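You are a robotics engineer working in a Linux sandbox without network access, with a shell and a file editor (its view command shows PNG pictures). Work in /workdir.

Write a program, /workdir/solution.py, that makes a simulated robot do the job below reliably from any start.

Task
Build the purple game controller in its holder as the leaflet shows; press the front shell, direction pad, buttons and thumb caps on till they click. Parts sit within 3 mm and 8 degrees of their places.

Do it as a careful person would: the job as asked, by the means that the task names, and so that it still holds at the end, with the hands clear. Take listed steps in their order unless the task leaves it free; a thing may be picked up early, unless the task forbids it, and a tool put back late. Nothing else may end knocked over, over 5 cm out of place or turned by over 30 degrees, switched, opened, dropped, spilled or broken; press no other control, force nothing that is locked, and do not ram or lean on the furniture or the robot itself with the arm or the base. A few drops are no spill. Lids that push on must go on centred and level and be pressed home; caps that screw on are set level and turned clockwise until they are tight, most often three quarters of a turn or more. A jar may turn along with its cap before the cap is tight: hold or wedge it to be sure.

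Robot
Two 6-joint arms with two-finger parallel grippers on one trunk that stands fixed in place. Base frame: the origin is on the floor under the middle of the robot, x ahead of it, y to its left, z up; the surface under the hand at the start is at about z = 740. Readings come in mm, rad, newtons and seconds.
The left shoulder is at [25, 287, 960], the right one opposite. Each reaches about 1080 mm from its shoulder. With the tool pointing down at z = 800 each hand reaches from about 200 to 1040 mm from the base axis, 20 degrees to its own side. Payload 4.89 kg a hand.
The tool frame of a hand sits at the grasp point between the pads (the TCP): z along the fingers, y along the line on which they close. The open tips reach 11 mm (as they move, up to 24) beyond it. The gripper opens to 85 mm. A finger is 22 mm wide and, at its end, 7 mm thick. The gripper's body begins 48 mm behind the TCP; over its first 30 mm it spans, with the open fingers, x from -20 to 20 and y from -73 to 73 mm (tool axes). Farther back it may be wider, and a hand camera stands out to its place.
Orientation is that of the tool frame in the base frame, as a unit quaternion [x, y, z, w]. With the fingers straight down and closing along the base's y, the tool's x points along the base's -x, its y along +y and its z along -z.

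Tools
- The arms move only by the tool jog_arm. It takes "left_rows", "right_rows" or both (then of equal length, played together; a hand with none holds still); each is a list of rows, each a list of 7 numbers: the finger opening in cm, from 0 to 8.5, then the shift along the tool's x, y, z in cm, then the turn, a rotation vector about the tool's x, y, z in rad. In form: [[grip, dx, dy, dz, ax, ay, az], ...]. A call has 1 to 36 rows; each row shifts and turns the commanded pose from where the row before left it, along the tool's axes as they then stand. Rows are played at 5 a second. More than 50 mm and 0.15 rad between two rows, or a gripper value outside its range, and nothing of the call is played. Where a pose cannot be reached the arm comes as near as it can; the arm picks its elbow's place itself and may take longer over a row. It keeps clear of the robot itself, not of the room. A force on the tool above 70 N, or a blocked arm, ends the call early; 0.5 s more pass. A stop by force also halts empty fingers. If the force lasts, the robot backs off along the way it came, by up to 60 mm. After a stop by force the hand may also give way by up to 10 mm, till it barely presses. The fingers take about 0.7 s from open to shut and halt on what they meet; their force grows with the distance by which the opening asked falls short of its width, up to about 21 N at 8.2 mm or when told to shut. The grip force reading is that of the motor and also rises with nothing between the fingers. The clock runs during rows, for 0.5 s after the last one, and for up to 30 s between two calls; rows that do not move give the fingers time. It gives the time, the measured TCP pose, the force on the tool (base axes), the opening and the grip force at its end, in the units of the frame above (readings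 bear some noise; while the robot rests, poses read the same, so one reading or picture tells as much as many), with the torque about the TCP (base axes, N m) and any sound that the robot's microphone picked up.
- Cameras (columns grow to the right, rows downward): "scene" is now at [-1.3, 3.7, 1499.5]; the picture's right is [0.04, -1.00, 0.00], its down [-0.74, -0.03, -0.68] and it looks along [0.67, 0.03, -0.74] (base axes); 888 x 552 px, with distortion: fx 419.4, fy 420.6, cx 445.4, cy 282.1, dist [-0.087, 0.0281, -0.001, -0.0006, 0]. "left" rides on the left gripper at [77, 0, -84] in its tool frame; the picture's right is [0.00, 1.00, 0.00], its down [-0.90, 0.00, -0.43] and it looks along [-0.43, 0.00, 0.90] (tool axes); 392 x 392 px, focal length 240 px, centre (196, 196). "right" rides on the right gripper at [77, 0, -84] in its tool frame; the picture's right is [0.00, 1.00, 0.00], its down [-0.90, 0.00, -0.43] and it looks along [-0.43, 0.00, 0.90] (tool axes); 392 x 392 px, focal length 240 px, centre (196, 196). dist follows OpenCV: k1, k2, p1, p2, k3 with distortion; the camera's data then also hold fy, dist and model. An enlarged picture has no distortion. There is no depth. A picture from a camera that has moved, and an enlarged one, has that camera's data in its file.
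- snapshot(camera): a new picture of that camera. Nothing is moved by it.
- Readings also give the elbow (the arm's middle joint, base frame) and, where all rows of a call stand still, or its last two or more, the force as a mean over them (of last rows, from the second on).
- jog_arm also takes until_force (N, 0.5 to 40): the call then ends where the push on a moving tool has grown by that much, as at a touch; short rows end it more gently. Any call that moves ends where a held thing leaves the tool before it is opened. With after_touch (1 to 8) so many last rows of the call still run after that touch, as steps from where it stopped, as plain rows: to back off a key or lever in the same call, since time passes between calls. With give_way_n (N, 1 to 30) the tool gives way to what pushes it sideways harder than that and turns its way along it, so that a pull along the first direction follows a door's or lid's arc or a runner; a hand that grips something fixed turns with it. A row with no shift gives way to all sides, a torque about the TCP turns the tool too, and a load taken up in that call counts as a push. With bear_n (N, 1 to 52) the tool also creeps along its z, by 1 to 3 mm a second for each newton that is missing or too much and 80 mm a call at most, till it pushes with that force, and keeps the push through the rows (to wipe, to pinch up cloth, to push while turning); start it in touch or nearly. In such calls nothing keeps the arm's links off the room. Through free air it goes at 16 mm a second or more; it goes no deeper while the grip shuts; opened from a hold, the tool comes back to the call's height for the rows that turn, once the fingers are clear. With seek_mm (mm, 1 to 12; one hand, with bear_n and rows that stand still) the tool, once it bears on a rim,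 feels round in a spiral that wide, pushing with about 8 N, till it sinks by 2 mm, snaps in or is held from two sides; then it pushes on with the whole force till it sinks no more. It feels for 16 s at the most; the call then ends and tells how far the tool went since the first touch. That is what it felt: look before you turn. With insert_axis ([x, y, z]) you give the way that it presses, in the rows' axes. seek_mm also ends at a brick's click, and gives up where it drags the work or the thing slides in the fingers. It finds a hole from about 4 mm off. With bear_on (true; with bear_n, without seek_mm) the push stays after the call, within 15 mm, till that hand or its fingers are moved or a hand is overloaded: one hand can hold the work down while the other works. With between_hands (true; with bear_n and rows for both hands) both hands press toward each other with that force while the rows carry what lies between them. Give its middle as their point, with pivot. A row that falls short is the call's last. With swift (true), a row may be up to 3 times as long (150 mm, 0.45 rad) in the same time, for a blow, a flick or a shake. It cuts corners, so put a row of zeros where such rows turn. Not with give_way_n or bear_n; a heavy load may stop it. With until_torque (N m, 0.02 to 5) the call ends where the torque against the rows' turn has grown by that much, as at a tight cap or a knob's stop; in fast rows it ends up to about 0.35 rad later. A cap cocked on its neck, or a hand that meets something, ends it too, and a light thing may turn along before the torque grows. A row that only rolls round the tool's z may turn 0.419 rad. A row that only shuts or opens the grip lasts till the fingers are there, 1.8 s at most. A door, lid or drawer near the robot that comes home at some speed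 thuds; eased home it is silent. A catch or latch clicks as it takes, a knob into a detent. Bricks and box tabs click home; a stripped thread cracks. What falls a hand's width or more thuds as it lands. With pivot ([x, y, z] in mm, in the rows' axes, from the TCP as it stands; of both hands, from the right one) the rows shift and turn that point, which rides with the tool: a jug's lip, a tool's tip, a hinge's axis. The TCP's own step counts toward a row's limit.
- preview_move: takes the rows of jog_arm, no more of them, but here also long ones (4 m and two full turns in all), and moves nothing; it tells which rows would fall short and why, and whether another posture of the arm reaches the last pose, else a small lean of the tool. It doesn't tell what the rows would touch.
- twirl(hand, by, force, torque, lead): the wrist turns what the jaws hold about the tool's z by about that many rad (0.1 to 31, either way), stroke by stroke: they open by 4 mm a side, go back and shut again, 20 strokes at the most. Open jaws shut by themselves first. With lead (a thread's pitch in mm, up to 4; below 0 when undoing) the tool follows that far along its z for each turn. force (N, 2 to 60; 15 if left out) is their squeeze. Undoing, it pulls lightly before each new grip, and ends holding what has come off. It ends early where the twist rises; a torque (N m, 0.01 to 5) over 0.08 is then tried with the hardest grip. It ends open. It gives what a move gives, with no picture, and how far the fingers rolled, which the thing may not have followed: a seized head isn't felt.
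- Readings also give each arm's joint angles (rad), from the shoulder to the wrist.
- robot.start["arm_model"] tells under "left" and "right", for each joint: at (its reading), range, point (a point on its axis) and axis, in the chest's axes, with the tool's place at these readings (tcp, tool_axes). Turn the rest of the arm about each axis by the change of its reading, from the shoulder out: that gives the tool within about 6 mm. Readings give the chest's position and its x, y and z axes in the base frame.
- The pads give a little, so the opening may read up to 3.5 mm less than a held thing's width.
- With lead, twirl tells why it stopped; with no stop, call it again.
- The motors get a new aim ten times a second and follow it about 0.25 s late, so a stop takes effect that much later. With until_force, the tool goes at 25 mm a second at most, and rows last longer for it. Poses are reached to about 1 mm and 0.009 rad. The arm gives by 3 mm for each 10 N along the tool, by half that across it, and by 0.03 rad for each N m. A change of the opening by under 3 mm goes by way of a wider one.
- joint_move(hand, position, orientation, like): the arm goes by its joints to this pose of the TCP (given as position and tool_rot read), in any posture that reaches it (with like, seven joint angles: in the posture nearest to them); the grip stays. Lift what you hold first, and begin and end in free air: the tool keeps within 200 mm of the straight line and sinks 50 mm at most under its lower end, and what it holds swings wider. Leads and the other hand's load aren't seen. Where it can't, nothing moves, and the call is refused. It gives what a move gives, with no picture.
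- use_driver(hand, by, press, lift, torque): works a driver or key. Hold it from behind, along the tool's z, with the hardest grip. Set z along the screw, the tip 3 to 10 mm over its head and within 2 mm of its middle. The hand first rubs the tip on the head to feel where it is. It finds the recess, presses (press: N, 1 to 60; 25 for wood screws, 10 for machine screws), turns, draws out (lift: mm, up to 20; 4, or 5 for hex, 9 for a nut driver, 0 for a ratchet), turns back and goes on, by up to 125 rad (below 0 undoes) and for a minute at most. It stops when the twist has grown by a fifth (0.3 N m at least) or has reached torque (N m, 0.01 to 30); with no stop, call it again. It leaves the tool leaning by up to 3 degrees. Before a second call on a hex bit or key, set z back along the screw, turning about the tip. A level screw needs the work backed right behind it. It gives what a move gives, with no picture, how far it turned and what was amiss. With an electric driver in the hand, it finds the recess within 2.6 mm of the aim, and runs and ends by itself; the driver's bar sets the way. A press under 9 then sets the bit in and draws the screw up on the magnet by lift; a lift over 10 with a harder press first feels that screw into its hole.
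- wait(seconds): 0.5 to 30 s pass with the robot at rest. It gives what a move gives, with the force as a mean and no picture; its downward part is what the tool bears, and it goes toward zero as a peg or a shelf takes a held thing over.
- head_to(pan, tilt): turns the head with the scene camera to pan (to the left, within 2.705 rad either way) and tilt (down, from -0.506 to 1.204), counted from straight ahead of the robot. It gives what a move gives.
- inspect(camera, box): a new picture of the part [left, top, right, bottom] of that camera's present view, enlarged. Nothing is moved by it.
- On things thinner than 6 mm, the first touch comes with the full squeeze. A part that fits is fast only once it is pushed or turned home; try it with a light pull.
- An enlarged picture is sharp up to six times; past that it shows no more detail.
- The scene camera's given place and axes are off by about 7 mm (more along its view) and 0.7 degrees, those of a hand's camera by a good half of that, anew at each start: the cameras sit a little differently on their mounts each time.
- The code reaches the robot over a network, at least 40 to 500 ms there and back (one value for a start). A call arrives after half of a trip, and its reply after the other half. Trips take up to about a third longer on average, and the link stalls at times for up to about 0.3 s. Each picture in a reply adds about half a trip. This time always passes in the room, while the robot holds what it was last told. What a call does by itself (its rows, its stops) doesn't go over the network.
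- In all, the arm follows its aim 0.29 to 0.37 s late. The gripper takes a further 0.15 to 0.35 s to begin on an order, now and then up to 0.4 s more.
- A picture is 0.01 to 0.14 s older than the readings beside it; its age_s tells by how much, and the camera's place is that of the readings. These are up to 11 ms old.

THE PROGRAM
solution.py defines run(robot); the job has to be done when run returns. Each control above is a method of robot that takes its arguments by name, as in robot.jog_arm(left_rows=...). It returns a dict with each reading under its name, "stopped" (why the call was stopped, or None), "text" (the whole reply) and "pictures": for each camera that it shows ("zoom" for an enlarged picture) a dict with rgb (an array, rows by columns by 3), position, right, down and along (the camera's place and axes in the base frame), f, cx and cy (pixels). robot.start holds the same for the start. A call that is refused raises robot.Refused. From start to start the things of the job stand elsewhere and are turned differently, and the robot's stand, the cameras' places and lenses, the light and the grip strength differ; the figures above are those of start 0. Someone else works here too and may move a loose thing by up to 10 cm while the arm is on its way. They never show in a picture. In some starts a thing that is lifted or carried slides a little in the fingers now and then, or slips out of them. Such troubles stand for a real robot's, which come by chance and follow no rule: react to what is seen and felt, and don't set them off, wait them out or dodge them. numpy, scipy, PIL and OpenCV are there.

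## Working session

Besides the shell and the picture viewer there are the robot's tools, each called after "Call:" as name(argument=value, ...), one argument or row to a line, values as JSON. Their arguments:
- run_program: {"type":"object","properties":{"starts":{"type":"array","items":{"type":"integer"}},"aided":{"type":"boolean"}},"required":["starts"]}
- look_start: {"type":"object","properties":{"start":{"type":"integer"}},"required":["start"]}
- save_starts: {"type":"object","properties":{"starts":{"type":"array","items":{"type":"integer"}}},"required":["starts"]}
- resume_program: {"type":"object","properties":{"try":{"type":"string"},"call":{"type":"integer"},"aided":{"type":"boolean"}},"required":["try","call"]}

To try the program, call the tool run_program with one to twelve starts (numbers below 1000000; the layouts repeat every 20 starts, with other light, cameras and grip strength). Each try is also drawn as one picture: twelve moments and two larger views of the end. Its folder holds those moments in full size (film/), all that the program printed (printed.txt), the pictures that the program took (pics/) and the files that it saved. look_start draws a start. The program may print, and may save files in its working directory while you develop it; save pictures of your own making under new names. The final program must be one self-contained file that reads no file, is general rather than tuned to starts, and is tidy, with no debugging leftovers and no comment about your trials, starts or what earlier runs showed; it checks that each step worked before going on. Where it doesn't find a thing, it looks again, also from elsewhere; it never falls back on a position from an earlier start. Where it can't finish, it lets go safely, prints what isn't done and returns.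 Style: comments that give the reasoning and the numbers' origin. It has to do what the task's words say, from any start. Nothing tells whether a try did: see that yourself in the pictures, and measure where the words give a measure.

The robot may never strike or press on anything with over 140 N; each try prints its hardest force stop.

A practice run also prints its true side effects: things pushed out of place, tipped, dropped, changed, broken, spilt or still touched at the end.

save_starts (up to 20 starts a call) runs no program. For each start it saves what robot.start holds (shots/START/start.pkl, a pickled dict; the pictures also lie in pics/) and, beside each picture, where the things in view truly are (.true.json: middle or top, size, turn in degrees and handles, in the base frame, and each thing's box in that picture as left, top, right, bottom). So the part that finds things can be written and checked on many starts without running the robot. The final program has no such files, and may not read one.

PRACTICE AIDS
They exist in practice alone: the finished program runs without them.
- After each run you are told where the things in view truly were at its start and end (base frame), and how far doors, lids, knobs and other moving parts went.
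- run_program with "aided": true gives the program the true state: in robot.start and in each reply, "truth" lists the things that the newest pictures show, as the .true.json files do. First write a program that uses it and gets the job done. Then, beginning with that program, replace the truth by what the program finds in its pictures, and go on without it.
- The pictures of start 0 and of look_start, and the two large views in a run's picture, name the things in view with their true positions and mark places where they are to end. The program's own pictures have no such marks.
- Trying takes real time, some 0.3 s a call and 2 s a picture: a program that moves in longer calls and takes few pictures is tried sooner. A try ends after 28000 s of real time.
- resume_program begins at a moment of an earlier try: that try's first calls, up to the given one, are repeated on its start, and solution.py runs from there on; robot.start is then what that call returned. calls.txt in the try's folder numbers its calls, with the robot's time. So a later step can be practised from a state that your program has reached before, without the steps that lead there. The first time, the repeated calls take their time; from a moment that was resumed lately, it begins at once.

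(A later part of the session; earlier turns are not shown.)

```bash
cd /workdir && cat build.sh && wc -l src/*.py dev/debug.py && ls runs | tail -20
```

```text
#!/bin/sh
cd /workdir; cat src/*.py "$@" > solution.py; python3 -c "import solution"
   83 src/a_base.py
  215 src/b_shapes.py
  209 src/c_vision.py
  163 src/d_arm.py
   77 src/e_calib.py
  118 src/f_survey.py
   63 src/g_parts.py
  292 src/h_job.py
   59 dev/debug.py
 1279 total
004_start1
005_start1
006_start107
006_start113
008_start0
009_start0
010_start0
011_start0
012_start20
013_start20
014_start23
014_start28
014_start29
014_start31
014_start33
014_start38
015_start23
015_start28
015_start33
015_start38
```

```bash
cd /workdir && cat src/a_base.py src/b_shapes.py
```

```text
"""Builds the purple game controller in its holder, in the order of the leaflet.

The head camera finds the parts. Each hand camera is calibrated on the holder and then measures a
part on the table, in the fingers and in its place, by laying the edges of a model over the picture.
Every approach is guarded by force, and every step is checked before the next one begins.

Lengths are in mm, angles in rad, forces in N. A pose is a 4 x 4 matrix in the base frame. A part's
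own frame has its origin under its middle, x to the right and y to the top of the leaflet's view
"from above", and z up. The sizes of the parts were measured in calibrated hand camera pictures.
"""
import itertools
import re
from dataclasses import dataclass, replace

import cv2
import numpy as np
from scipy import ndimage
from scipy.interpolate import CubicSpline
from scipy.spatial.transform import Rotation

TABLE = 740.0
UP = np.array([0.0, 0.0, 1.0])
DEG = np.pi / 180


# ---------------------------------------------------------------------------------------- geometry

def shift(x=0.0, y=0.0, z=0.0):
    pose = np.eye(4)
    pose[:3, 3] = x, y, z
    return pose


def turn(x=0.0, y=0.0, z=0.0):
    pose = np.eye(4)
    pose[:3, :3] = Rotation.from_rotvec([x, y, z]).as_matrix()
    return pose


def frame(position, axes):
    pose = shift(*position)
    pose[:3, :3] = axes[:3, :3]
    return pose


def inverse(pose):
    return frame(-pose[:3, 3] @ pose[:3, :3], pose.T)


def apply(pose, points):
    return np.asarray(points, float) @ pose[:3, :3].T + pose[:3, 3]


def rotvec(pose):
    return Rotation.from_matrix(pose[:3, :3]).as_rotvec()


def heading(pose):
    """The turn about the vertical that is left of a pose once its tilt is taken out."""
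    return np.arctan2(pose[1, 0] - pose[0, 1], pose[0, 0] + pose[1, 1])


def tilt(pose):
    return np.arccos(np.clip(pose[2, 2], -1, 1))


def wrap(angle, period=2 * np.pi):
    return (angle + period / 2) % period - period / 2


def length(vectors):
    return np.linalg.norm(vectors, axis=-1)


def unit(vectors):
    return vectors / np.maximum(length(vectors), 1e-9)[..., None]


def apart(a, b):
    """The level distance of two poses."""
    return length(a[:2, 3] - b[:2, 3])


# ------------------------------------------------------------------------------ models of the parts

# An edge sample: its place, its direction, the side that is "out", the normals of the two faces
# that meet there, whether it also shows inside the silhouette, and the mix of red, green and blue
# that grows outward across it (all zero where any change of colour will do).
EDGE = np.dtype([("at", float, 3), ("along", float, 3), ("out", float, 3), ("faces", float, (2, 3)),
                 ("crease", bool), ("mix", float, 3)])
ANY = (0, 0, 0)
DARK_INSIDE = (0.58, 0.58, 0.58)
PURPLE_INSIDE = (-0.6, 2.0, -1.4)
PALE_INSIDE = (-1.2, 0, 0)


def samples(at, along, out, face_a, face_b, crease, mix):
    edges = np.zeros(len(at), EDGE)
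    edges["at"], edges["along"], edges["out"] = at, along, out
    edges["faces"][:, 0], edges["faces"][:, 1] = face_a, face_b
    edges["crease"], edges["mix"] = crease, mix
    return edges


def between(a, b, spacing):
    count = max(1, round(length(b - a) / spacing))
    return a + (b - a) * ((np.arange(count) + 0.5) / count)[:, None]


def circle(radius, x=0.0, y=0.0, sides=32):
    angles = np.arange(sides) * 2 * np.pi / sides
    return radius / np.cos(np.pi / sides) * np.c_[np.cos(angles), np.sin(angles)] + (x, y)


def rectangle(half_x, half_y, x=0.0, y=0.0):
    return np.array([(1, -1), (1, 1), (-1, 1), (-1, -1)]) * (half_x, half_y) + (x, y)


def cross(arm, half_width, x=0.0, y=0.0):
    corners = np.array([arm - 1j * half_width, arm + 1j * half_width, half_width * (1 + 1j)])
    corners = np.concatenate([corners * 1j ** k for k in range(4)])
    return np.c_[corners.real + x, corners.imag + y]


def sides_of(outline):
    """Corners, side directions and outward normals of a counterclockwise outline."""
    corners = np.c_[outline, np.zeros(len(outline))]
    along = unit(np.roll(corners, -1, 0) - corners)
    return corners, along, np.cross(along, UP)


def body(outline, profile, creases=(), spacing=1.5, mix=ANY):
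    """The edges of an outline that is swept along a profile of (inset, z) from bottom to top."""
    corners, along, out = sides_of(outline)
    before = np.roll(out, 1, 0)
    mitre = (out + before) / (1 + (out * before).sum(1))[:, None]
    rings = [corners - inset * mitre + z * UP for inset, z in profile]
    walls = [unit(out * rise + UP * inset) for inset, rise in np.diff(profile, axis=0)]
    faces = [0 * out - UP] + walls + [0 * out + UP]
    edges = []
    for (k, ring), i in itertools.product(enumerate(rings), range(len(corners))):
        below, above = faces[k][i], faces[k + 1][i]
        at = between(ring[i], ring[(i + 1) % len(ring)], spacing)
        edges.append(samples(at, along[i], below + above, below, above, k in creases, mix))
        if k < len(walls) and length(rings[k + 1][i] - ring[i]) > spacing:
            end, beside = rings[k + 1][i], walls[k][i - 1]
            edges.append(samples(between(ring[i], end, spacing), unit(end - ring[i]),
                                 above + beside, above, beside, False, mix))
    return np.concatenate(edges)


def mark(outline, z, mix, spacing=1.5, wall=0):
    """The edges of a figure on a level face. With a wall below it that faces out (1) or into a
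    hole (-1), only the stretch that hides this wall counts: there the contrast is certain."""
    corners, along, out = sides_of(outline)
    ends = np.roll(corners, -1, 0)
    return np.concatenate([samples(between(a, b, spacing) + z * UP, t, n, UP,
                                   wall * n if wall else UP, not wall, mix)
                           for a, b, t, n in zip(corners, ends, along, out)])


def shell_outline(inset=0.0):
    """The outline that both shells share: a spline through points of its right half."""
    half = np.array([(0, -10.9), (10, -10.9), (19.8, -11.0), (27.7, -11.5), (35.0, -13.7),
                     (41.0, -19.3), (46.4, -27.7), (51.7, -39.6), (58.6, -48.6), (67.3, -51.1),
                     (75.2, -48.5), (80.9, -40.6), (82.7, -29.8), (82.0, -14.9), (79.8, 3.0),
                     (76.4, 20.8), (72.9, 33.6), (68.5, 42.7), (61.5, 48.7), (53.5, 51.6),
                     (45.5, 52.1), (37.5, 52.0), (30.4, 50.3), (23.6, 48.0), (17.8, 47.4),
                     (10, 47.1), (0, 47.1)])
    points = np.vstack([half, half[-2::-1] * (-1, 1)])
    run = np.r_[0, np.cumsum(length(np.diff(points, axis=0)))]
    spline, steps = CubicSpline(run / run[-1], points, bc_type="periodic"), np.arange(200) / 200
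    return spline(steps) + inset * unit(spline(steps, 1))[:, ::-1] * (-1, 1)


@dataclass(eq=False)
class Shape:
    edges: np.ndarray
    outline: np.ndarray      # seen from above
    height: float
    period: float            # the turn after which it looks the same; 0 for a round part
    solids: tuple = ()       # what hides its own edges: (x, y, half x, half y or None, z0, z1)
    patches: tuple = ()      # what colours it shows: (colour, points)

    @property
    def radius(self):
        return length(self.outline).max()

    @property
    def middle(self):
        return UP * self.height / 2

    def contains(self, points):
        inside = np.zeros(points.shape[:-1], bool)
        for x, y, half_x, half_y, low, high in self.solids:
            dx, dy, z = points[..., 0] - x, points[..., 1] - y, points[..., 2]
            within = (np.hypot(dx, dy) < half_x if half_y is None
                      else (abs(dx) < half_x) & (abs(dy) < half_y))
            inside |= within & (z > low) & (z < high)
        return inside


def patch(colour, outline, z):
    return colour, np.c_[outline, np.full(len(outline), z)]


# Holes in the front shell; the colours are those of the leaflet's view from above.
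BUTTON_HOLES = {"white": (0, 30.1), "yellow": (36.5, 24.1), "pink": (49, 11.6),
                "teal": (61.5, 24.1), "orange": (49, 36.6)}
STICK_HOLES = ((-23, 6.6), (23, 6.6))
PAD_HOLE = (-49, 24.1)
MOTOR_RINGS = ((-65, -29), (65, -29))
LEDGE = 22.8     # the back shell's rim, on which the front shell comes to sit, over the table
LIP = 26.3       # the top of the raised lip inside that rim
SHELL = 15.8     # the height of the front shell


def holder_shape():
    """The back shell with its rim, posts and battery bay; its frame lies on the table below it."""
    edges = [mark(shell_outline(), LEDGE, PURPLE_INSIDE, 3, wall=1)]
    for side in (-1, 1):
        edges += [mark(circle(3.65, side * 48.05, y, 12), 18.6, PALE_INSIDE, 2, wall=-1) for y in (5, 31)]
        edges += [mark(rectangle(1.25, 17.3, side * 24.05, 18), 12.3, PALE_INSIDE, 3, wall=-1)]
    patches = [patch("purple", shell_outline(2.5)[::5], LEDGE + 1),
               patch("grey black", rectangle(25, 8, 0, -45), 5)]
    return Shape(np.concatenate(edges), rectangle(98.4, 64.2, 0, 2.8), LIP, 2 * np.pi, patches=patches)


def front_shape():
    holes = ([circle(6.3, *at, sides=24) for at in BUTTON_HOLES.values()]
             + [circle(11.4, *at, sides=40) for at in STICK_HOLES] + [cross(14.3, 4.83, *PAD_HOLE)])
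    foot = mark(shell_outline(0.3)[::2], 0, PURPLE_INSIDE, 6, wall=-1)
    edges = [mark(hole, SHELL, DARK_INSIDE, wall=-1) for hole in holes] + [foot]
    patches = [patch("purple", shell_outline(6)[::5], SHELL)]
    return Shape(np.concatenate(edges), shell_outline(), SHELL, 2 * np.pi, patches=patches)


def board_shape():
    outline = rectangle(56, 21)
    edges = [body(outline, [(0, 0), (0, 1.7)], spacing=4),
             mark(rectangle(8, 6.95, 0, -4.95), 4.2, ANY, 2.5, wall=1),        # metal can
             mark(rectangle(5, 4.6, -25, 13.5), 2.7, ANY, 2.5, wall=1)]        # chip
    edges += [mark(circle(3.86, x, 13.05, 16), 2.0, PALE_INSIDE) for x in (-48, 48)]   # gold rings
    edges += [mark(circle(1.44, x, y, 6), 4.25, DARK_INSIDE) for x, y in            # switches
              ((0, 12.05), (-40, 6.05), (-49, -2.9), (36.5, 6.05), (52, 6.05), (49, -6.45))]
    edges += [mark(rectangle(6.67, 6.6, x, -11.4), 12.7, ANY, 2.5) for x in (-23, 23)]   # sticks
    solids = [solid for x in (-23, 23) for solid in
              ((x, -11.4, 6.5, 6.5, 1.7, 12.5), (x - 1, -10, 9, 11.5, 1.9, 10))]
    green = np.array([(x, 18) for x in (-38, -14, -7, 7, 15, 25, 35)]
                     + [(x, -15) for x in (-50, -42, 0, 38, 50)] + [(15, 10), (25, 10), (-12, 8)])
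    return Shape(np.concatenate(edges), outline, 20, 2 * np.pi, solids, [patch("green", green, 1.7)])


def battery_shape():
    outline = rectangle(21.95, 13.95)
    edges = [body(outline, [(0.4, 0), (0, 0.6), (0, 8.1), (0.5, 8.8)], spacing=2),
             mark(rectangle(20.1, 8.4, 0, -3.6), 9, PALE_INSIDE, 2)]
    patches = [patch("blue", np.array([(x, 9.5) for x in (2, 7, 12, 17)]), 9),
               patch("white", rectangle(18.5, 7, 0, -3.6), 9)]
    return Shape(np.concatenate(edges), outline, 9, 2 * np.pi, patches=patches)


def motor_shape():
    """A can with a black band at its foot and a half-moon weight on its +y side."""
    angles = np.linspace(0, np.pi, 17)
    weight = np.vstack([9.8 * np.c_[np.cos(angles), np.sin(angles)], (0, -2.2)])
    edges = [body(circle(10.7), [(0.4, 0), (0, 0.6), (0, 3.8), (0, 17.6), (0.6, 18.2)], (2, 3)),
             body(weight, [(0, 20), (0, 24.6)], (0, 1), spacing=1.2)]
    solids = [(0, 0, 10.3, None, 0.3, 17.9), (0, 4, 8.5, 4, 20.3, 24.3), (0, 4, 5.5, None, 20.3, 24.3)]
    return Shape(np.concatenate(edges), circle(10.8), 24.6, 2 * np.pi, solids,
                 [patch("grey black white table", circle(5, sides=8), 8)])


def pad_shape():
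    outline = cross(13.9, 4.35)
    edges = body(outline, [(0.3, 0), (0, 0.6), (0, 13.1), (0.7, 13.9)])
    solids = [(0, 0, 13.4, 4, 0.3, 13.5), (0, 0, 4, 13.4, 0.3, 13.5)]
    return Shape(edges, outline, 14, np.pi / 2, solids, [patch("black", cross(10, 1.5), 14)])


def button_shape(colour):
    edges = body(circle(5.9), [(0.5, 0), (0, 0.6), (0, 12.8), (0.5, 13.7), (2.5, 14.2)])
    return Shape(edges, circle(6), 14, 0, patches=[patch(colour, circle(3, sides=8), 14)])


def cap_shape():
    skirt = body(circle(10.15), [(0.3, 0), (0, 0.8), (1, 3.2), (3, 5.8), (6, 8)])
    head = body(circle(9.5), [(1, 12.6), (0, 13.4), (0, 17.7), (0.8, 18.5)])
    solids = [(0, 0, 9.0, None, 13.3, 18.0), (0, 0, 9, None, 0.3, 2.5), (0, 0, 4, None, 2, 14)]
    return Shape(np.concatenate([skirt, head]), circle(10), 19, 0, solids,
                 [patch("white", circle(6.5, sides=8), 19)])


HOLDER, FRONT, BOARD, BATTERY = holder_shape(), front_shape(), board_shape(), battery_shape()
MOTOR, PAD, CAP = motor_shape(), pad_shape(), cap_shape()
BUTTONS = {colour: button_shape(colour) for colour in BUTTON_HOLES}
```

```bash
cd /workdir && cat src/c_vision.py
```

```text
# ----------------------------------------------------------------------------------------- pictures

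def fingertip(opening):
    """How far the tips reach beyond the TCP; they swing on an arc (felt on the table)."""
    return float(np.interp(opening, (0, 12, 20, 28, 45, 60, 72, 85),
                           (23.9, 24.2, 24.0, 23.5, 21.8, 19.0, 15.8, 11.0)))


def camera_pose(picture):
    axes = np.column_stack([picture["right"], picture["down"], picture["along"]])
    return frame(picture["position"], Rotation.from_matrix(axes).as_matrix())


@dataclass(eq=False)
class View:
    """A picture without distortion; for a hand camera also the tool's pose and opening."""
    rgb: np.ndarray
    camera: np.ndarray
    focal: float
    centre: tuple
    tool: np.ndarray = None
    opening: float = 0.0

    @property
    def eye(self):
        return self.camera[:3, 3]

    def project(self, points):
        local = apply(inverse(self.camera), points)
        return self.focal * local[..., :2] / local[..., 2:] + self.centre - 0.5

    def on_level(self, pixels, z):
        flat = (np.asarray(pixels, float) + 0.5 - self.centre) / self.focal
        rays = flat @ self.camera[:3, :2].T + self.camera[:3, 2]
        return self.eye + rays * ((z - self.eye[2]) / rays[..., 2:])

    def pixel_size(self, point):
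        return (point - self.eye) @ self.camera[:3, 2] / self.focal

    def sample(self, points, image=None):
        """The picture's values at a grid (rows x columns x 3) of points."""
        image = np.asarray(self.rgb, np.float32) if image is None else image
        return cv2.remap(image, self.project(points).astype(np.float32), None, cv2.INTER_LINEAR,
                         borderMode=cv2.BORDER_REPLICATE)

    def shows(self, points):
        """Which points lie in the picture and not behind a finger."""
        pixels = self.project(points)
        shown = ((pixels > 3) & (pixels < np.array(self.rgb.shape[1::-1]) - 4)).all(-1)
        if self.tool is not None:
            eye, ends = apply(inverse(self.tool), self.eye), apply(inverse(self.tool), points)
            inner, tip = self.opening / 2 + 0.3, fingertip(self.opening)
            for side, (half, thick, end) in itertools.product(
                    (-1, 1), ((11.5, 7, tip - 4), (8.5, 7, tip + 0.5), (8, 14, tip - 5), (20, 35, tip - 36))):
                corners = np.array([(-half, side * inner, -60), (half, side * (inner + thick), end)])
                meets = (corners[:, None] - eye) / (ends - eye + 1e-9)
                shown &= meets.min(0).max(-1) > np.minimum(meets.max(0).min(-1), 1)
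        return shown


def edges_in_sight(view, shape, pose):
    """The edge samples that the camera sees: their numbers, their places, their directions, and
    the outward directions square to both the edge and the line of sight."""
    edges = shape.edges
    sight = unit(apply(inverse(pose), view.eye) - edges["at"])
    facing = (np.einsum("nij,nj->ni", edges["faces"], sight) > 0).sum(1)
    index = np.flatnonzero((facing == 1) | ((facing == 2) & edges["crease"]))
    ray = edges["at"][index, None] + sight[index, None] * np.geomspace(0.7, 40, 24)[:, None]
    index = index[~shape.contains(ray).any(1) & view.shows(apply(pose, edges["at"][index]))]
    edges, axes = edges[index], pose[:3, :3].T
    across = unit(np.cross(edges["along"], sight[index]))
    across *= np.where((across * edges["out"]).sum(1) < 0, -1, 1)[:, None]
    return index, apply(pose, edges["at"]), edges["along"] @ axes, across @ axes


def match_edges(view, shape, pose, reach):
    """Looks up to `reach` mm to both sides of each model edge for an edge in the picture. Gives the
    samples' places, their outward directions, the offsets found and a trust from 0 to 1."""
    index, at, along, across = edges_in_sight(view, shape, pose)
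    if not len(index):
        return at, across, np.zeros(0), np.zeros(0)
    pixel = view.pixel_size(at.mean(0))
    reach = max(reach, 1.5 * pixel)
    count = int(2 * reach / pixel) + 5
    offsets = np.arange(-count, count + 1) * pixel / 2
    line = at[:, None] + across[:, None] * offsets[:, None]
    image = np.asarray(view.rgb, np.float32)
    colours = sum(view.sample(line + k * pixel * along[:, None], image) for k in (-1.5, 0, 1.5)) / 3
    slope = 2 * ndimage.gaussian_filter1d(colours, 1.6, axis=1, order=1)       # grey levels a pixel
    mix = shape.edges["mix"][index]
    strength = np.where(mix.any(1)[:, None], np.einsum("nsc,nc->ns", slope, mix), length(slope))
    left, mid, right = strength[:, :-2], strength[:, 1:-1], strength[:, 2:]
    nearness = np.maximum(1 - 0.5 * (offsets[1:-1] / reach) ** 2, 0) * (abs(offsets[1:-1]) <= reach)
    merit = np.sqrt(np.maximum(mid, 0)) * ((mid >= left) & (mid > right)) * nearness
    best = np.arange(len(at)), merit.argmax(1)
    left, mid, right = left[best], mid[best], right[best]
    found = offsets[1:-1][best[1]] + pixel / 4 * (left - right) / np.minimum(left - 2 * mid + right, -1e-6)
    # The grain gives slopes of up to 2 grey levels a pixel; 6 is a sure edge.
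    trust = np.clip((mid - 2) / 4, 0, 1) * (merit[best] > 0)
    return at, across, np.where(trust > 0, found, 0), trust


@dataclass(eq=False)
class Fit:
    pose: np.ndarray
    support: float       # the share of the model's edges in sight that the pictures bear out


# How far a pose may be from its guess: shifts along x, y, z and turns about them.
ON_TABLE = np.array([20, 20, 1e-3, 1e-5, 1e-5, 0.5])
FREE = np.array([20, 20, 20, 0.5, 0.5, 0.5])


def motion_terms(at, across, axes):
    """How far edges move along `across` when their body shifts along and turns about these axes."""
    return np.c_[across @ axes[:3, :3], np.cross(at - axes[:3, 3], across) @ axes[:3, :3]]


def fit(views, shape, guess, slack=ON_TABLE, axes=np.eye(4), reach=1.5):
    """Moves a model till its edges lie on those of the pictures (robust least squares)."""
    pivot = frame(apply(guess, shape.middle), axes)
    pixel = min(view.pixel_size(pivot[:3, 3]) for view in views)
    finest = max(0.4, 1.5 * pixel)
    pose, total = guess, np.zeros(6)
    for span in np.r_[np.geomspace(max(reach, finest), finest, 5), finest]:
        at, across, offset, trust = map(np.concatenate, zip(
            *(match_edges(view, shape, pose, span) for view in views)))
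        if len(at) < 12:
            return Fit(guess, 0.0)
        terms, step = motion_terms(at, across, pivot), np.zeros(6)
        stiffness = np.diag(1 / np.square(slack, dtype=float))
        if not shape.period:         # a round part's turn about its own axis cannot be seen
            spin = np.r_[0, 0, 0, pose[:3, 2] @ axes[:3, :3]]
            stiffness = stiffness + 1e4 * np.outer(spin, spin)
        for scale in (span, span / 2, span / 3, span / 4):
            weights = trust / (1 + ((offset - terms @ step) / scale) ** 2) / finest ** 2
            step = np.linalg.solve((terms.T * weights) @ terms + stiffness,
                                   (terms.T * weights) @ offset - stiffness @ total)
        total += step
        pose = pivot @ shift(*step[:3]) @ turn(*step[3:]) @ inverse(pivot) @ pose
        pivot = pivot @ shift(*step[:3])
    return Fit(pose, float(np.mean(trust * (abs(offset - terms @ step) < 0.7 * finest))))


def search(view, shape, guesses, radius, keep=3):
    """Slides the model's edges over the picture, up to `radius` mm round each of the guesses, and
    gives the poses at which most of them meet an edge of the same direction."""
    middle = apply(guesses[0], shape.middle)
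    cell = max(shape.radius / 32, 0.45, view.pixel_size(middle))
    scale = view.pixel_size(middle) / cell
    span = int(radius / cell) + 1
    half = span + int(1.5 * (shape.radius + shape.height / 2) / cell) + 3
    corner = view.project(middle) - half / scale
    smooth = cv2.GaussianBlur(view.rgb, (0, 0), 0.5 / scale) if scale < 0.9 else view.rgb
    small = cv2.warpAffine(smooth, np.c_[np.eye(2) / scale, corner], (2 * half + 1,) * 2,
                           flags=cv2.INTER_LINEAR | cv2.WARP_INVERSE_MAP,
                           borderMode=cv2.BORDER_REPLICATE).astype(np.float32)
    dx, dy = cv2.Sobel(small, -1, 1, 0) / 8, cv2.Sobel(small, -1, 0, 1) / 8
    whole = np.hypot(length(dx), length(dy)) + 1e-3
    maps = []
    for angle in np.arange(12) * np.pi / 12:
        slope = length(dx * np.cos(angle) + dy * np.sin(angle))
        maps.append((slope / whole) ** 6 * slope ** 2 / (slope ** 2 + 6 ** 2))
    found = []
    for guess in guesses:
        _, at, along, _ = edges_in_sight(view, shape, guess)
        if len(at) < 12:
            continue
        pixels = view.project(at)
        run = view.project(at + 0.1 * along) - pixels
        bins = np.round(np.arctan2(run[:, 0], -run[:, 1]) * 12 / np.pi).astype(int) % 12
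        cells = np.clip(np.round((pixels - corner) * scale).astype(int), span, 2 * half - span)
        score = sum(maps[k][v - span:v + span + 1, u - span:u + span + 1]
                    for k, (u, v) in zip(bins, cells)) / len(at)
        row, column = np.unravel_index(score.argmax(), score.shape)
        centre = at.mean(0)
        moved = view.on_level(view.project(centre) + (np.array([column, row]) - span) / scale, centre[2])
        found.append((score.max(), shift(*moved - centre) @ guess))
    return [pose for _, pose in sorted(found, key=lambda one: -one[0])[:keep]]


def turned(pose, shape, within=np.pi):
    """The pose turned about the vertical in steps that move the part's rim by about a search cell."""
    within = min(within, shape.period / 2)
    step = 4 * DEG if shape.radius > 20 else 10 * DEG
    return [shift(*pose[:3, 3]) @ turn(z=angle) @ frame((0, 0, 0), pose)
            for angle in np.arange(-int(within / step), int(within / step) + 1) * step]


def best_of(fits):
    return max(fits, key=lambda one: one.support, default=Fit(np.eye(4), 0.0))


def locate(view, shape, guesses, radius, slack=ON_TABLE):
    return best_of(fit([view], shape, pose, slack, reach=max(1.0, shape.radius / 20))
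                   for pose in search(view, shape, guesses, radius))


def locate_propped(view, shape, guess, radius):
    """The same for a large part that may lie aslant on something up to 14 mm high. It is so wide
    that one close picture shows its height and tilt."""
    level = shift(*guess[:2, 3], TABLE) @ turn(z=heading(guess))
    lies = [guess, shift(z=14) @ level] + [shift(z=8) @ level @ turn(a * DEG, b * DEG)
                                           for a in (-16, -8, 0, 8, 16) for b in (-7, 0, 7)]
    guesses = [pose for lie in lies for pose in turned(lie, shape, 9 * DEG)]
    rough = [fit([view], shape, pose, FREE, reach=4) for pose in search(view, shape, guesses, radius, 6)]
    return best_of(fit([view], shape, one.pose, FREE) for one in rough)
```

```bash
cd /workdir && cat src/d_arm.py src/e_calib.py
```

```text
# --------------------------------------------------------------------------------------------- arms

DOWN = np.diag([-1.0, 1.0, -1.0, 1.0])      # fingers down, the hand camera on the robot's side
# The hand camera in the tool frame, as the pictures' data give it; calibration finds the rest.
MOUNT = frame((76.8, 0, -84.4), np.array([[0, -0.9026, -0.4305], [1, 0, 0], [0, -0.4305, 0.9026]]))
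CRUISE = TABLE + 105     # a held part hangs up to 38 below the TCP; the whole controller is 53 high
STILL = np.zeros(6)


class Trouble(Exception):
    """A step did not work out; the message tells what was seen or felt."""


def upright(position, yaw):
    return shift(*position) @ turn(z=yaw) @ DOWN


def at_height(pose, z):
    return shift(z=z - pose[2, 3]) @ pose


class Link:
    """Passes calls on to the robot, and keeps the newest readings and every sound heard."""

    def __init__(self, robot):
        self.robot, self.readings, self.sounds = robot, dict(robot.start), []

    def __call__(self, control, **arguments):
        try:
            reply = getattr(self.robot, control)(**arguments)
        except self.robot.Refused as refusal:
            raise Trouble(f"{control} was refused: {refusal}") from refusal
        self.readings.update(reply)
        self.sounds += re.findall("snap|click|pop", str(reply.get("heard", "")))
        return reply


class Arm:
    def __init__(self, link, side):
        start = link.robot.start
        self.link, self.side = link, side
        self.sign = 1 if side == "left" else -1
        self.base = np.add(start["arm_model"][side]["point"][0], start["chest position"])
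        # The camera's place in the pictures' data is off by a steady millimetre from the readings.
        self.offset = (self.pose @ MOUNT)[:3, 3] - start["pictures"][side]["position"]
        self.camera_error = np.eye(4)
        self.opening = 85.0          # as last ordered

    def reading(self, name):
        return np.array(self.link.readings[f"{self.side}_{name}"], float)

    @property
    def width(self):
        return float(self.reading("width"))

    @property
    def pose(self):
        return frame(self.reading("position"), Rotation.from_quat(self.reading("tool_rot")).as_matrix())

    def posture(self, pose):
        """The heading of the arm's plane, the span of its two long links and the wrist's roll.
        From arm_model: the wrist lies 242 behind the TCP, 134 beside that plane and 100 beyond
        the forearm's end."""
        wrist = pose[:3, 3] - 242 * pose[:3, 2] - self.base
        plane = (np.arctan2(wrist[1], wrist[0])
                 + self.sign * np.arcsin(134 / max(length(wrist[:2]), 134)))
        across = np.array([-np.sin(plane), np.cos(plane), 0])
        ahead = unit(np.cross(pose[:3, 2], across))
        span = length(wrist + self.sign * 134 * across - 100 * ahead)
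        return plane, span, np.arctan2(-ahead @ pose[:3, 1], -ahead @ pose[:3, 0])

    def reaches(self, pose):
        """The long links measure 425 + 392 and the wrist rolls 2.97 either way; keep a margin."""
        return all(200 < span < 810 and abs(roll) < 2.85
                   for _, span, roll in map(self.posture, (pose, at_height(pose, CRUISE))))

    def way(self, start, goal, step):
        """Poses along a straight line. The yaw goes round the side on which the wrist has no stop."""
        yaws, leans = [], []
        for pose in (start, goal):
            plane = self.posture(pose)[0]
            yaws.append(plane + wrap(heading(pose @ DOWN) - plane))
            leans.append(rotvec(turn(z=-yaws[-1]) @ pose @ DOWN))
        travel, yaw, lean = goal[:3, 3] - start[:3, 3], yaws[1] - yaws[0], leans[1] - leans[0]
        count = int(max(length(travel) / step, (abs(yaw) + length(lean)) / 0.145)) + 1
        return [shift(*start[:3, 3] + t * travel) @ turn(z=yaws[0] + t * yaw)
                @ turn(*leans[0] + t * lean) @ DOWN for t in np.arange(1, count + 1) / count]

    def play(self, rows, **options):
        """Plays rows given in mm and rad. No move is meant to be cut short."""
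        rows = [[float(v) for v in (self.opening / 10, *row[:3] / 10, *row[3:])] for row in rows]
        for first in range(0, len(rows), 36):
            reply = self.link("jog_arm", **{f"{self.side}_rows": rows[first:first + 36]}, **options)
            if reply["stopped"]:
                raise Trouble(f"the arm {reply['stopped']}")

    def move(self, *goals, step=35.0, **options):
        """Goes through the goals, `step` mm a row. A resting row lets the lagging arm arrive."""
        poses = [self.pose]
        for goal in goals:
            poses += self.way(poses[-1], goal, step)
        steps = [inverse(a) @ b for a, b in zip(poses, poses[1:])]
        self.play([np.r_[one[:3, 3], rotvec(one)] for one in steps] + [STILL], **options)
        if length(self.pose[:3, 3] - goals[-1][:3, 3]) > 12:
            raise Trouble(f"the {self.side} arm fell short of its aim")

    def lower(self, goal):
        """A slow approach that ends in trouble at a touch of 5 N, ten times the readings' noise."""
        self.move(goal, step=5, until_force=5)

    def rise(self):
        if self.pose[2, 3] < CRUISE - 5:
            self.move(at_height(self.pose, CRUISE), step=20)

    def travel(self, goal, step=35.0):
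        """Goes straight up, across above everything on the table, and straight down."""
        corners = [at_height(pose, CRUISE) for pose in (self.pose, goal) if pose[2, 3] < CRUISE - 5]
        self.move(*corners, goal, step=step)

    def park(self):
        """Here the arm is out of the other's way and out of the head camera's view of the work."""
        home = upright((400, self.sign * 520, 1000), 0)
        if apart(self.pose, home) > 20:
            self.travel(home, step=48)

    def trim(self, goal):
        """Jogged moves end up to 2 mm astray; a short move by the joints ends within half a mm."""
        reply = self.link("joint_move", hand=self.side, position=goal[:3, 3].tolist(),
                          orientation=Rotation.from_matrix(goal[:3, :3]).as_quat().tolist(),
                          like=self.reading("joint angles").tolist())
        if reply["stopped"]:
            raise Trouble(f"the arm {reply['stopped']}")

    def aim(self, goal, point):
        """Brings a point of the tool frame still nearer to its place. The arm moves in steps of
        1 mm and 0.5 degrees, so what is left is made up by leaning the tool by about a degree."""
        self.trim(goal)
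        miss = (apply(goal, point) - apply(self.pose, point)) * (1, 1, 0)
        if length(miss) > 0.25:
            lean = np.clip(np.cross(miss, UP) / point[2], -1.25 * DEG, 1.25 * DEG)
            self.trim(frame(self.pose[:3, 3], turn(*lean) @ self.pose))

    def bear(self, force, depth=0.0, hold=0):
        """Creeps along the tool by `depth`, unless something bears the force sooner, and pushes on
        for `hold` rows. Creeping keeps its line; in free air it makes 0.42 mm a row and newton."""
        self.play([STILL] * max(1, round(depth / (0.42 * force)) + hold), bear_n=force)

    def grip(self, opening):
        self.opening = opening
        self.play([STILL] * 3)

    def look(self, point, size):
        """An enlarged picture that spans `size` mm round a point."""
        x, y, z = apply(inverse(self.pose @ MOUNT @ self.camera_error), point)
        half = np.clip(120 * size / z, 33, 196)          # 33 px give the sharpest, sixfold picture
        u, v = np.clip(196 + 240 * np.array([x, y]) / z, half, 392 - half)
        box = [int(round(edge)) for edge in (u - half, v - half, u + half, v + half)]
        picture = self.link("inspect", camera=self.side, box=box)["pictures"]["zoom"]
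        camera = shift(*self.offset) @ camera_pose(picture)
        return View(picture["rgb"], camera @ self.camera_error, picture["f"],
                    (picture["cx"], picture["cy"]), camera @ inverse(MOUNT), self.width)


# -------------------------------------------------------------------------------------- calibration

def finger_shape(opening):
    """The fingers' outline as the hand camera sees it, in the tool frame: the rounded lower corner
    and the outer side of each pad, and the rib behind it."""
    edges, end = [], fingertip(opening) - 3.75
    for side in (-1, 1):
        for a, b, out in (((11.35, 1.5, end), (11.35, 5.5, end), UP),
                          ((11.35, 6.55, end - 5.5), (11.35, 6.55, end - 1), (0, side, 0)),
                          ((7.85, 13.25, end - 24), (7.85, 13.25, end - 11), (0, side, 0))):
            a, b = ((np.add(point, (0, opening / 2, 0))) * (1, side, 1) for point in (a, b))
            edges.append(samples(between(a, b, length(b - a) / 8), unit(b - a), out, -UP, -UP, True, ANY))
    return Shape(np.concatenate(edges), circle(20), 0, 2 * np.pi)


def calibrate(views, holder, fingers):
    """Finds how a hand camera sits on its mount: the one error with which the holder lies in the
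    same place in all views and the fingers where they must be. Gives that error and the holder's
    pose. Unknowns: the camera's 6, the holder's 6, and for each view a shift and a swelling of the
    outline, which stand for the readings' noise of 0.1 mm and for the blur."""
    error, size = np.eye(4), 12 + 4 * (len(views) + 1)
    slack = np.r_[[4] * 3, [0.008] * 3, 50, 50, 0.3, 0.002, 0.002, 0.5, [0.1] * (size - 12)]
    sights = [(view, HOLDER, locate(view, HOLDER, turned(holder, HOLDER, 9 * DEG), 30)) for view in views]
    hand, tool, fingers = finger_shape(fingers.opening), fingers.tool, replace(fingers, tool=None)
    sights.append((fingers, hand, locate(fingers, hand, [tool @ shift(z=z) for z in range(-9, 10, 3)], 14)))
    total = np.zeros(size)
    for span in (None, None, 1.2, 0.8, 0.6, 0.6):
        rows, offsets, trusts = [], [], []
        for k, (view, shape, alone) in enumerate(sights):
            pose = view.camera @ inverse(view.camera @ error) @ (holder if shape is HOLDER else tool)
            if span:
                at, across, offset, trust = match_edges(view, shape, pose, span)
            else:                    # at first the edges are found from each view's own fit
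                own = fit([view], shape, alone.pose, ON_TABLE + (0, 0, 5, 0, 0, 0), reach=2.5).pose
                seen, across, offset, trust = match_edges(view, shape, own, 1.0)
                at = apply(pose @ inverse(own), seen)
                offset = offset + ((seen - at) * across).sum(1)
            terms = np.zeros((len(at), size))
            terms[:, :6] = -motion_terms(at, across, view.camera)
            terms[:, 6:12] = motion_terms(at, across, pose) * (shape is HOLDER)
            terms[:, 12 + 4 * k:16 + 4 * k] = np.c_[across, np.ones(len(at))]
            rows.append(terms), offsets.append(offset), trusts.append(trust)
        terms, offset, trust = map(np.concatenate, (rows, offsets, trusts))
        step = np.zeros(size)
        for scale in (50, 1, 0.4, 0.2, 0.2):
            weights = trust / (1 + ((offset - terms @ step) / scale) ** 2) / 0.3 ** 2
            step = np.linalg.solve((terms.T * weights) @ terms + np.diag(slack ** -2.0),
                                   (terms.T * weights) @ offset - total / slack ** 2)
        total[:12] += step[:12]
        error = error @ shift(*step[:3]) @ turn(*step[3:6])
        holder = holder @ shift(*step[6:9]) @ turn(*step[9:12])
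    support = min(np.mean(trust * (abs(offset - terms @ step) < 0.4))
                  for terms, offset, trust in zip(rows, offsets, trusts))
    return error, Fit(holder, float(support))


def calibrate_hand(arm, holder):
    """Shows a hand camera the holder from five sides, heights and leans; gives the holder's pose."""
    plane, views, fingers = arm.posture(holder @ DOWN)[0], [], None
    arm.opening = 20
    for yaw, distance, lean, aside in ((-30, 340, 0, 0.3), (-110, 225, 0, 0), (0, 215, 0.3, 0),
                                       (40, 150, 0, 0), (110, 225, 0, 0)):
        axes = upright((0, 0, 0), plane + arm.sign * yaw * DEG) @ turn(y=lean)
        goal = shift(*apply(holder, LEDGE * UP) - apply(axes @ MOUNT, (0, -aside * distance, distance))) @ axes
        inward = unit((arm.base - goal[:3, 3]) * (1, 1, 0))
        arm.travel(next(filter(arm.reaches, (shift(*inward * k) @ goal for k in range(0, 200, 10))), goal))
        if not views:                # the head camera may be 6 cm off, so the first look is wide
            fingers = arm.look(apply(arm.pose, (11, 0, 10)), 55)
            holder = locate(arm.look(holder[:3, 3], 340), HOLDER, turned(holder, HOLDER, 9 * DEG), 75).pose
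        views.append(arm.look(apply(holder, LEDGE * UP), 200))
    error, found = calibrate(views, holder, fingers)
    if found.support < 0.5:
        raise Trouble(f"the {arm.side} hand's pictures of the holder do not agree")
    arm.camera_error = arm.camera_error @ error
    return found.pose
```

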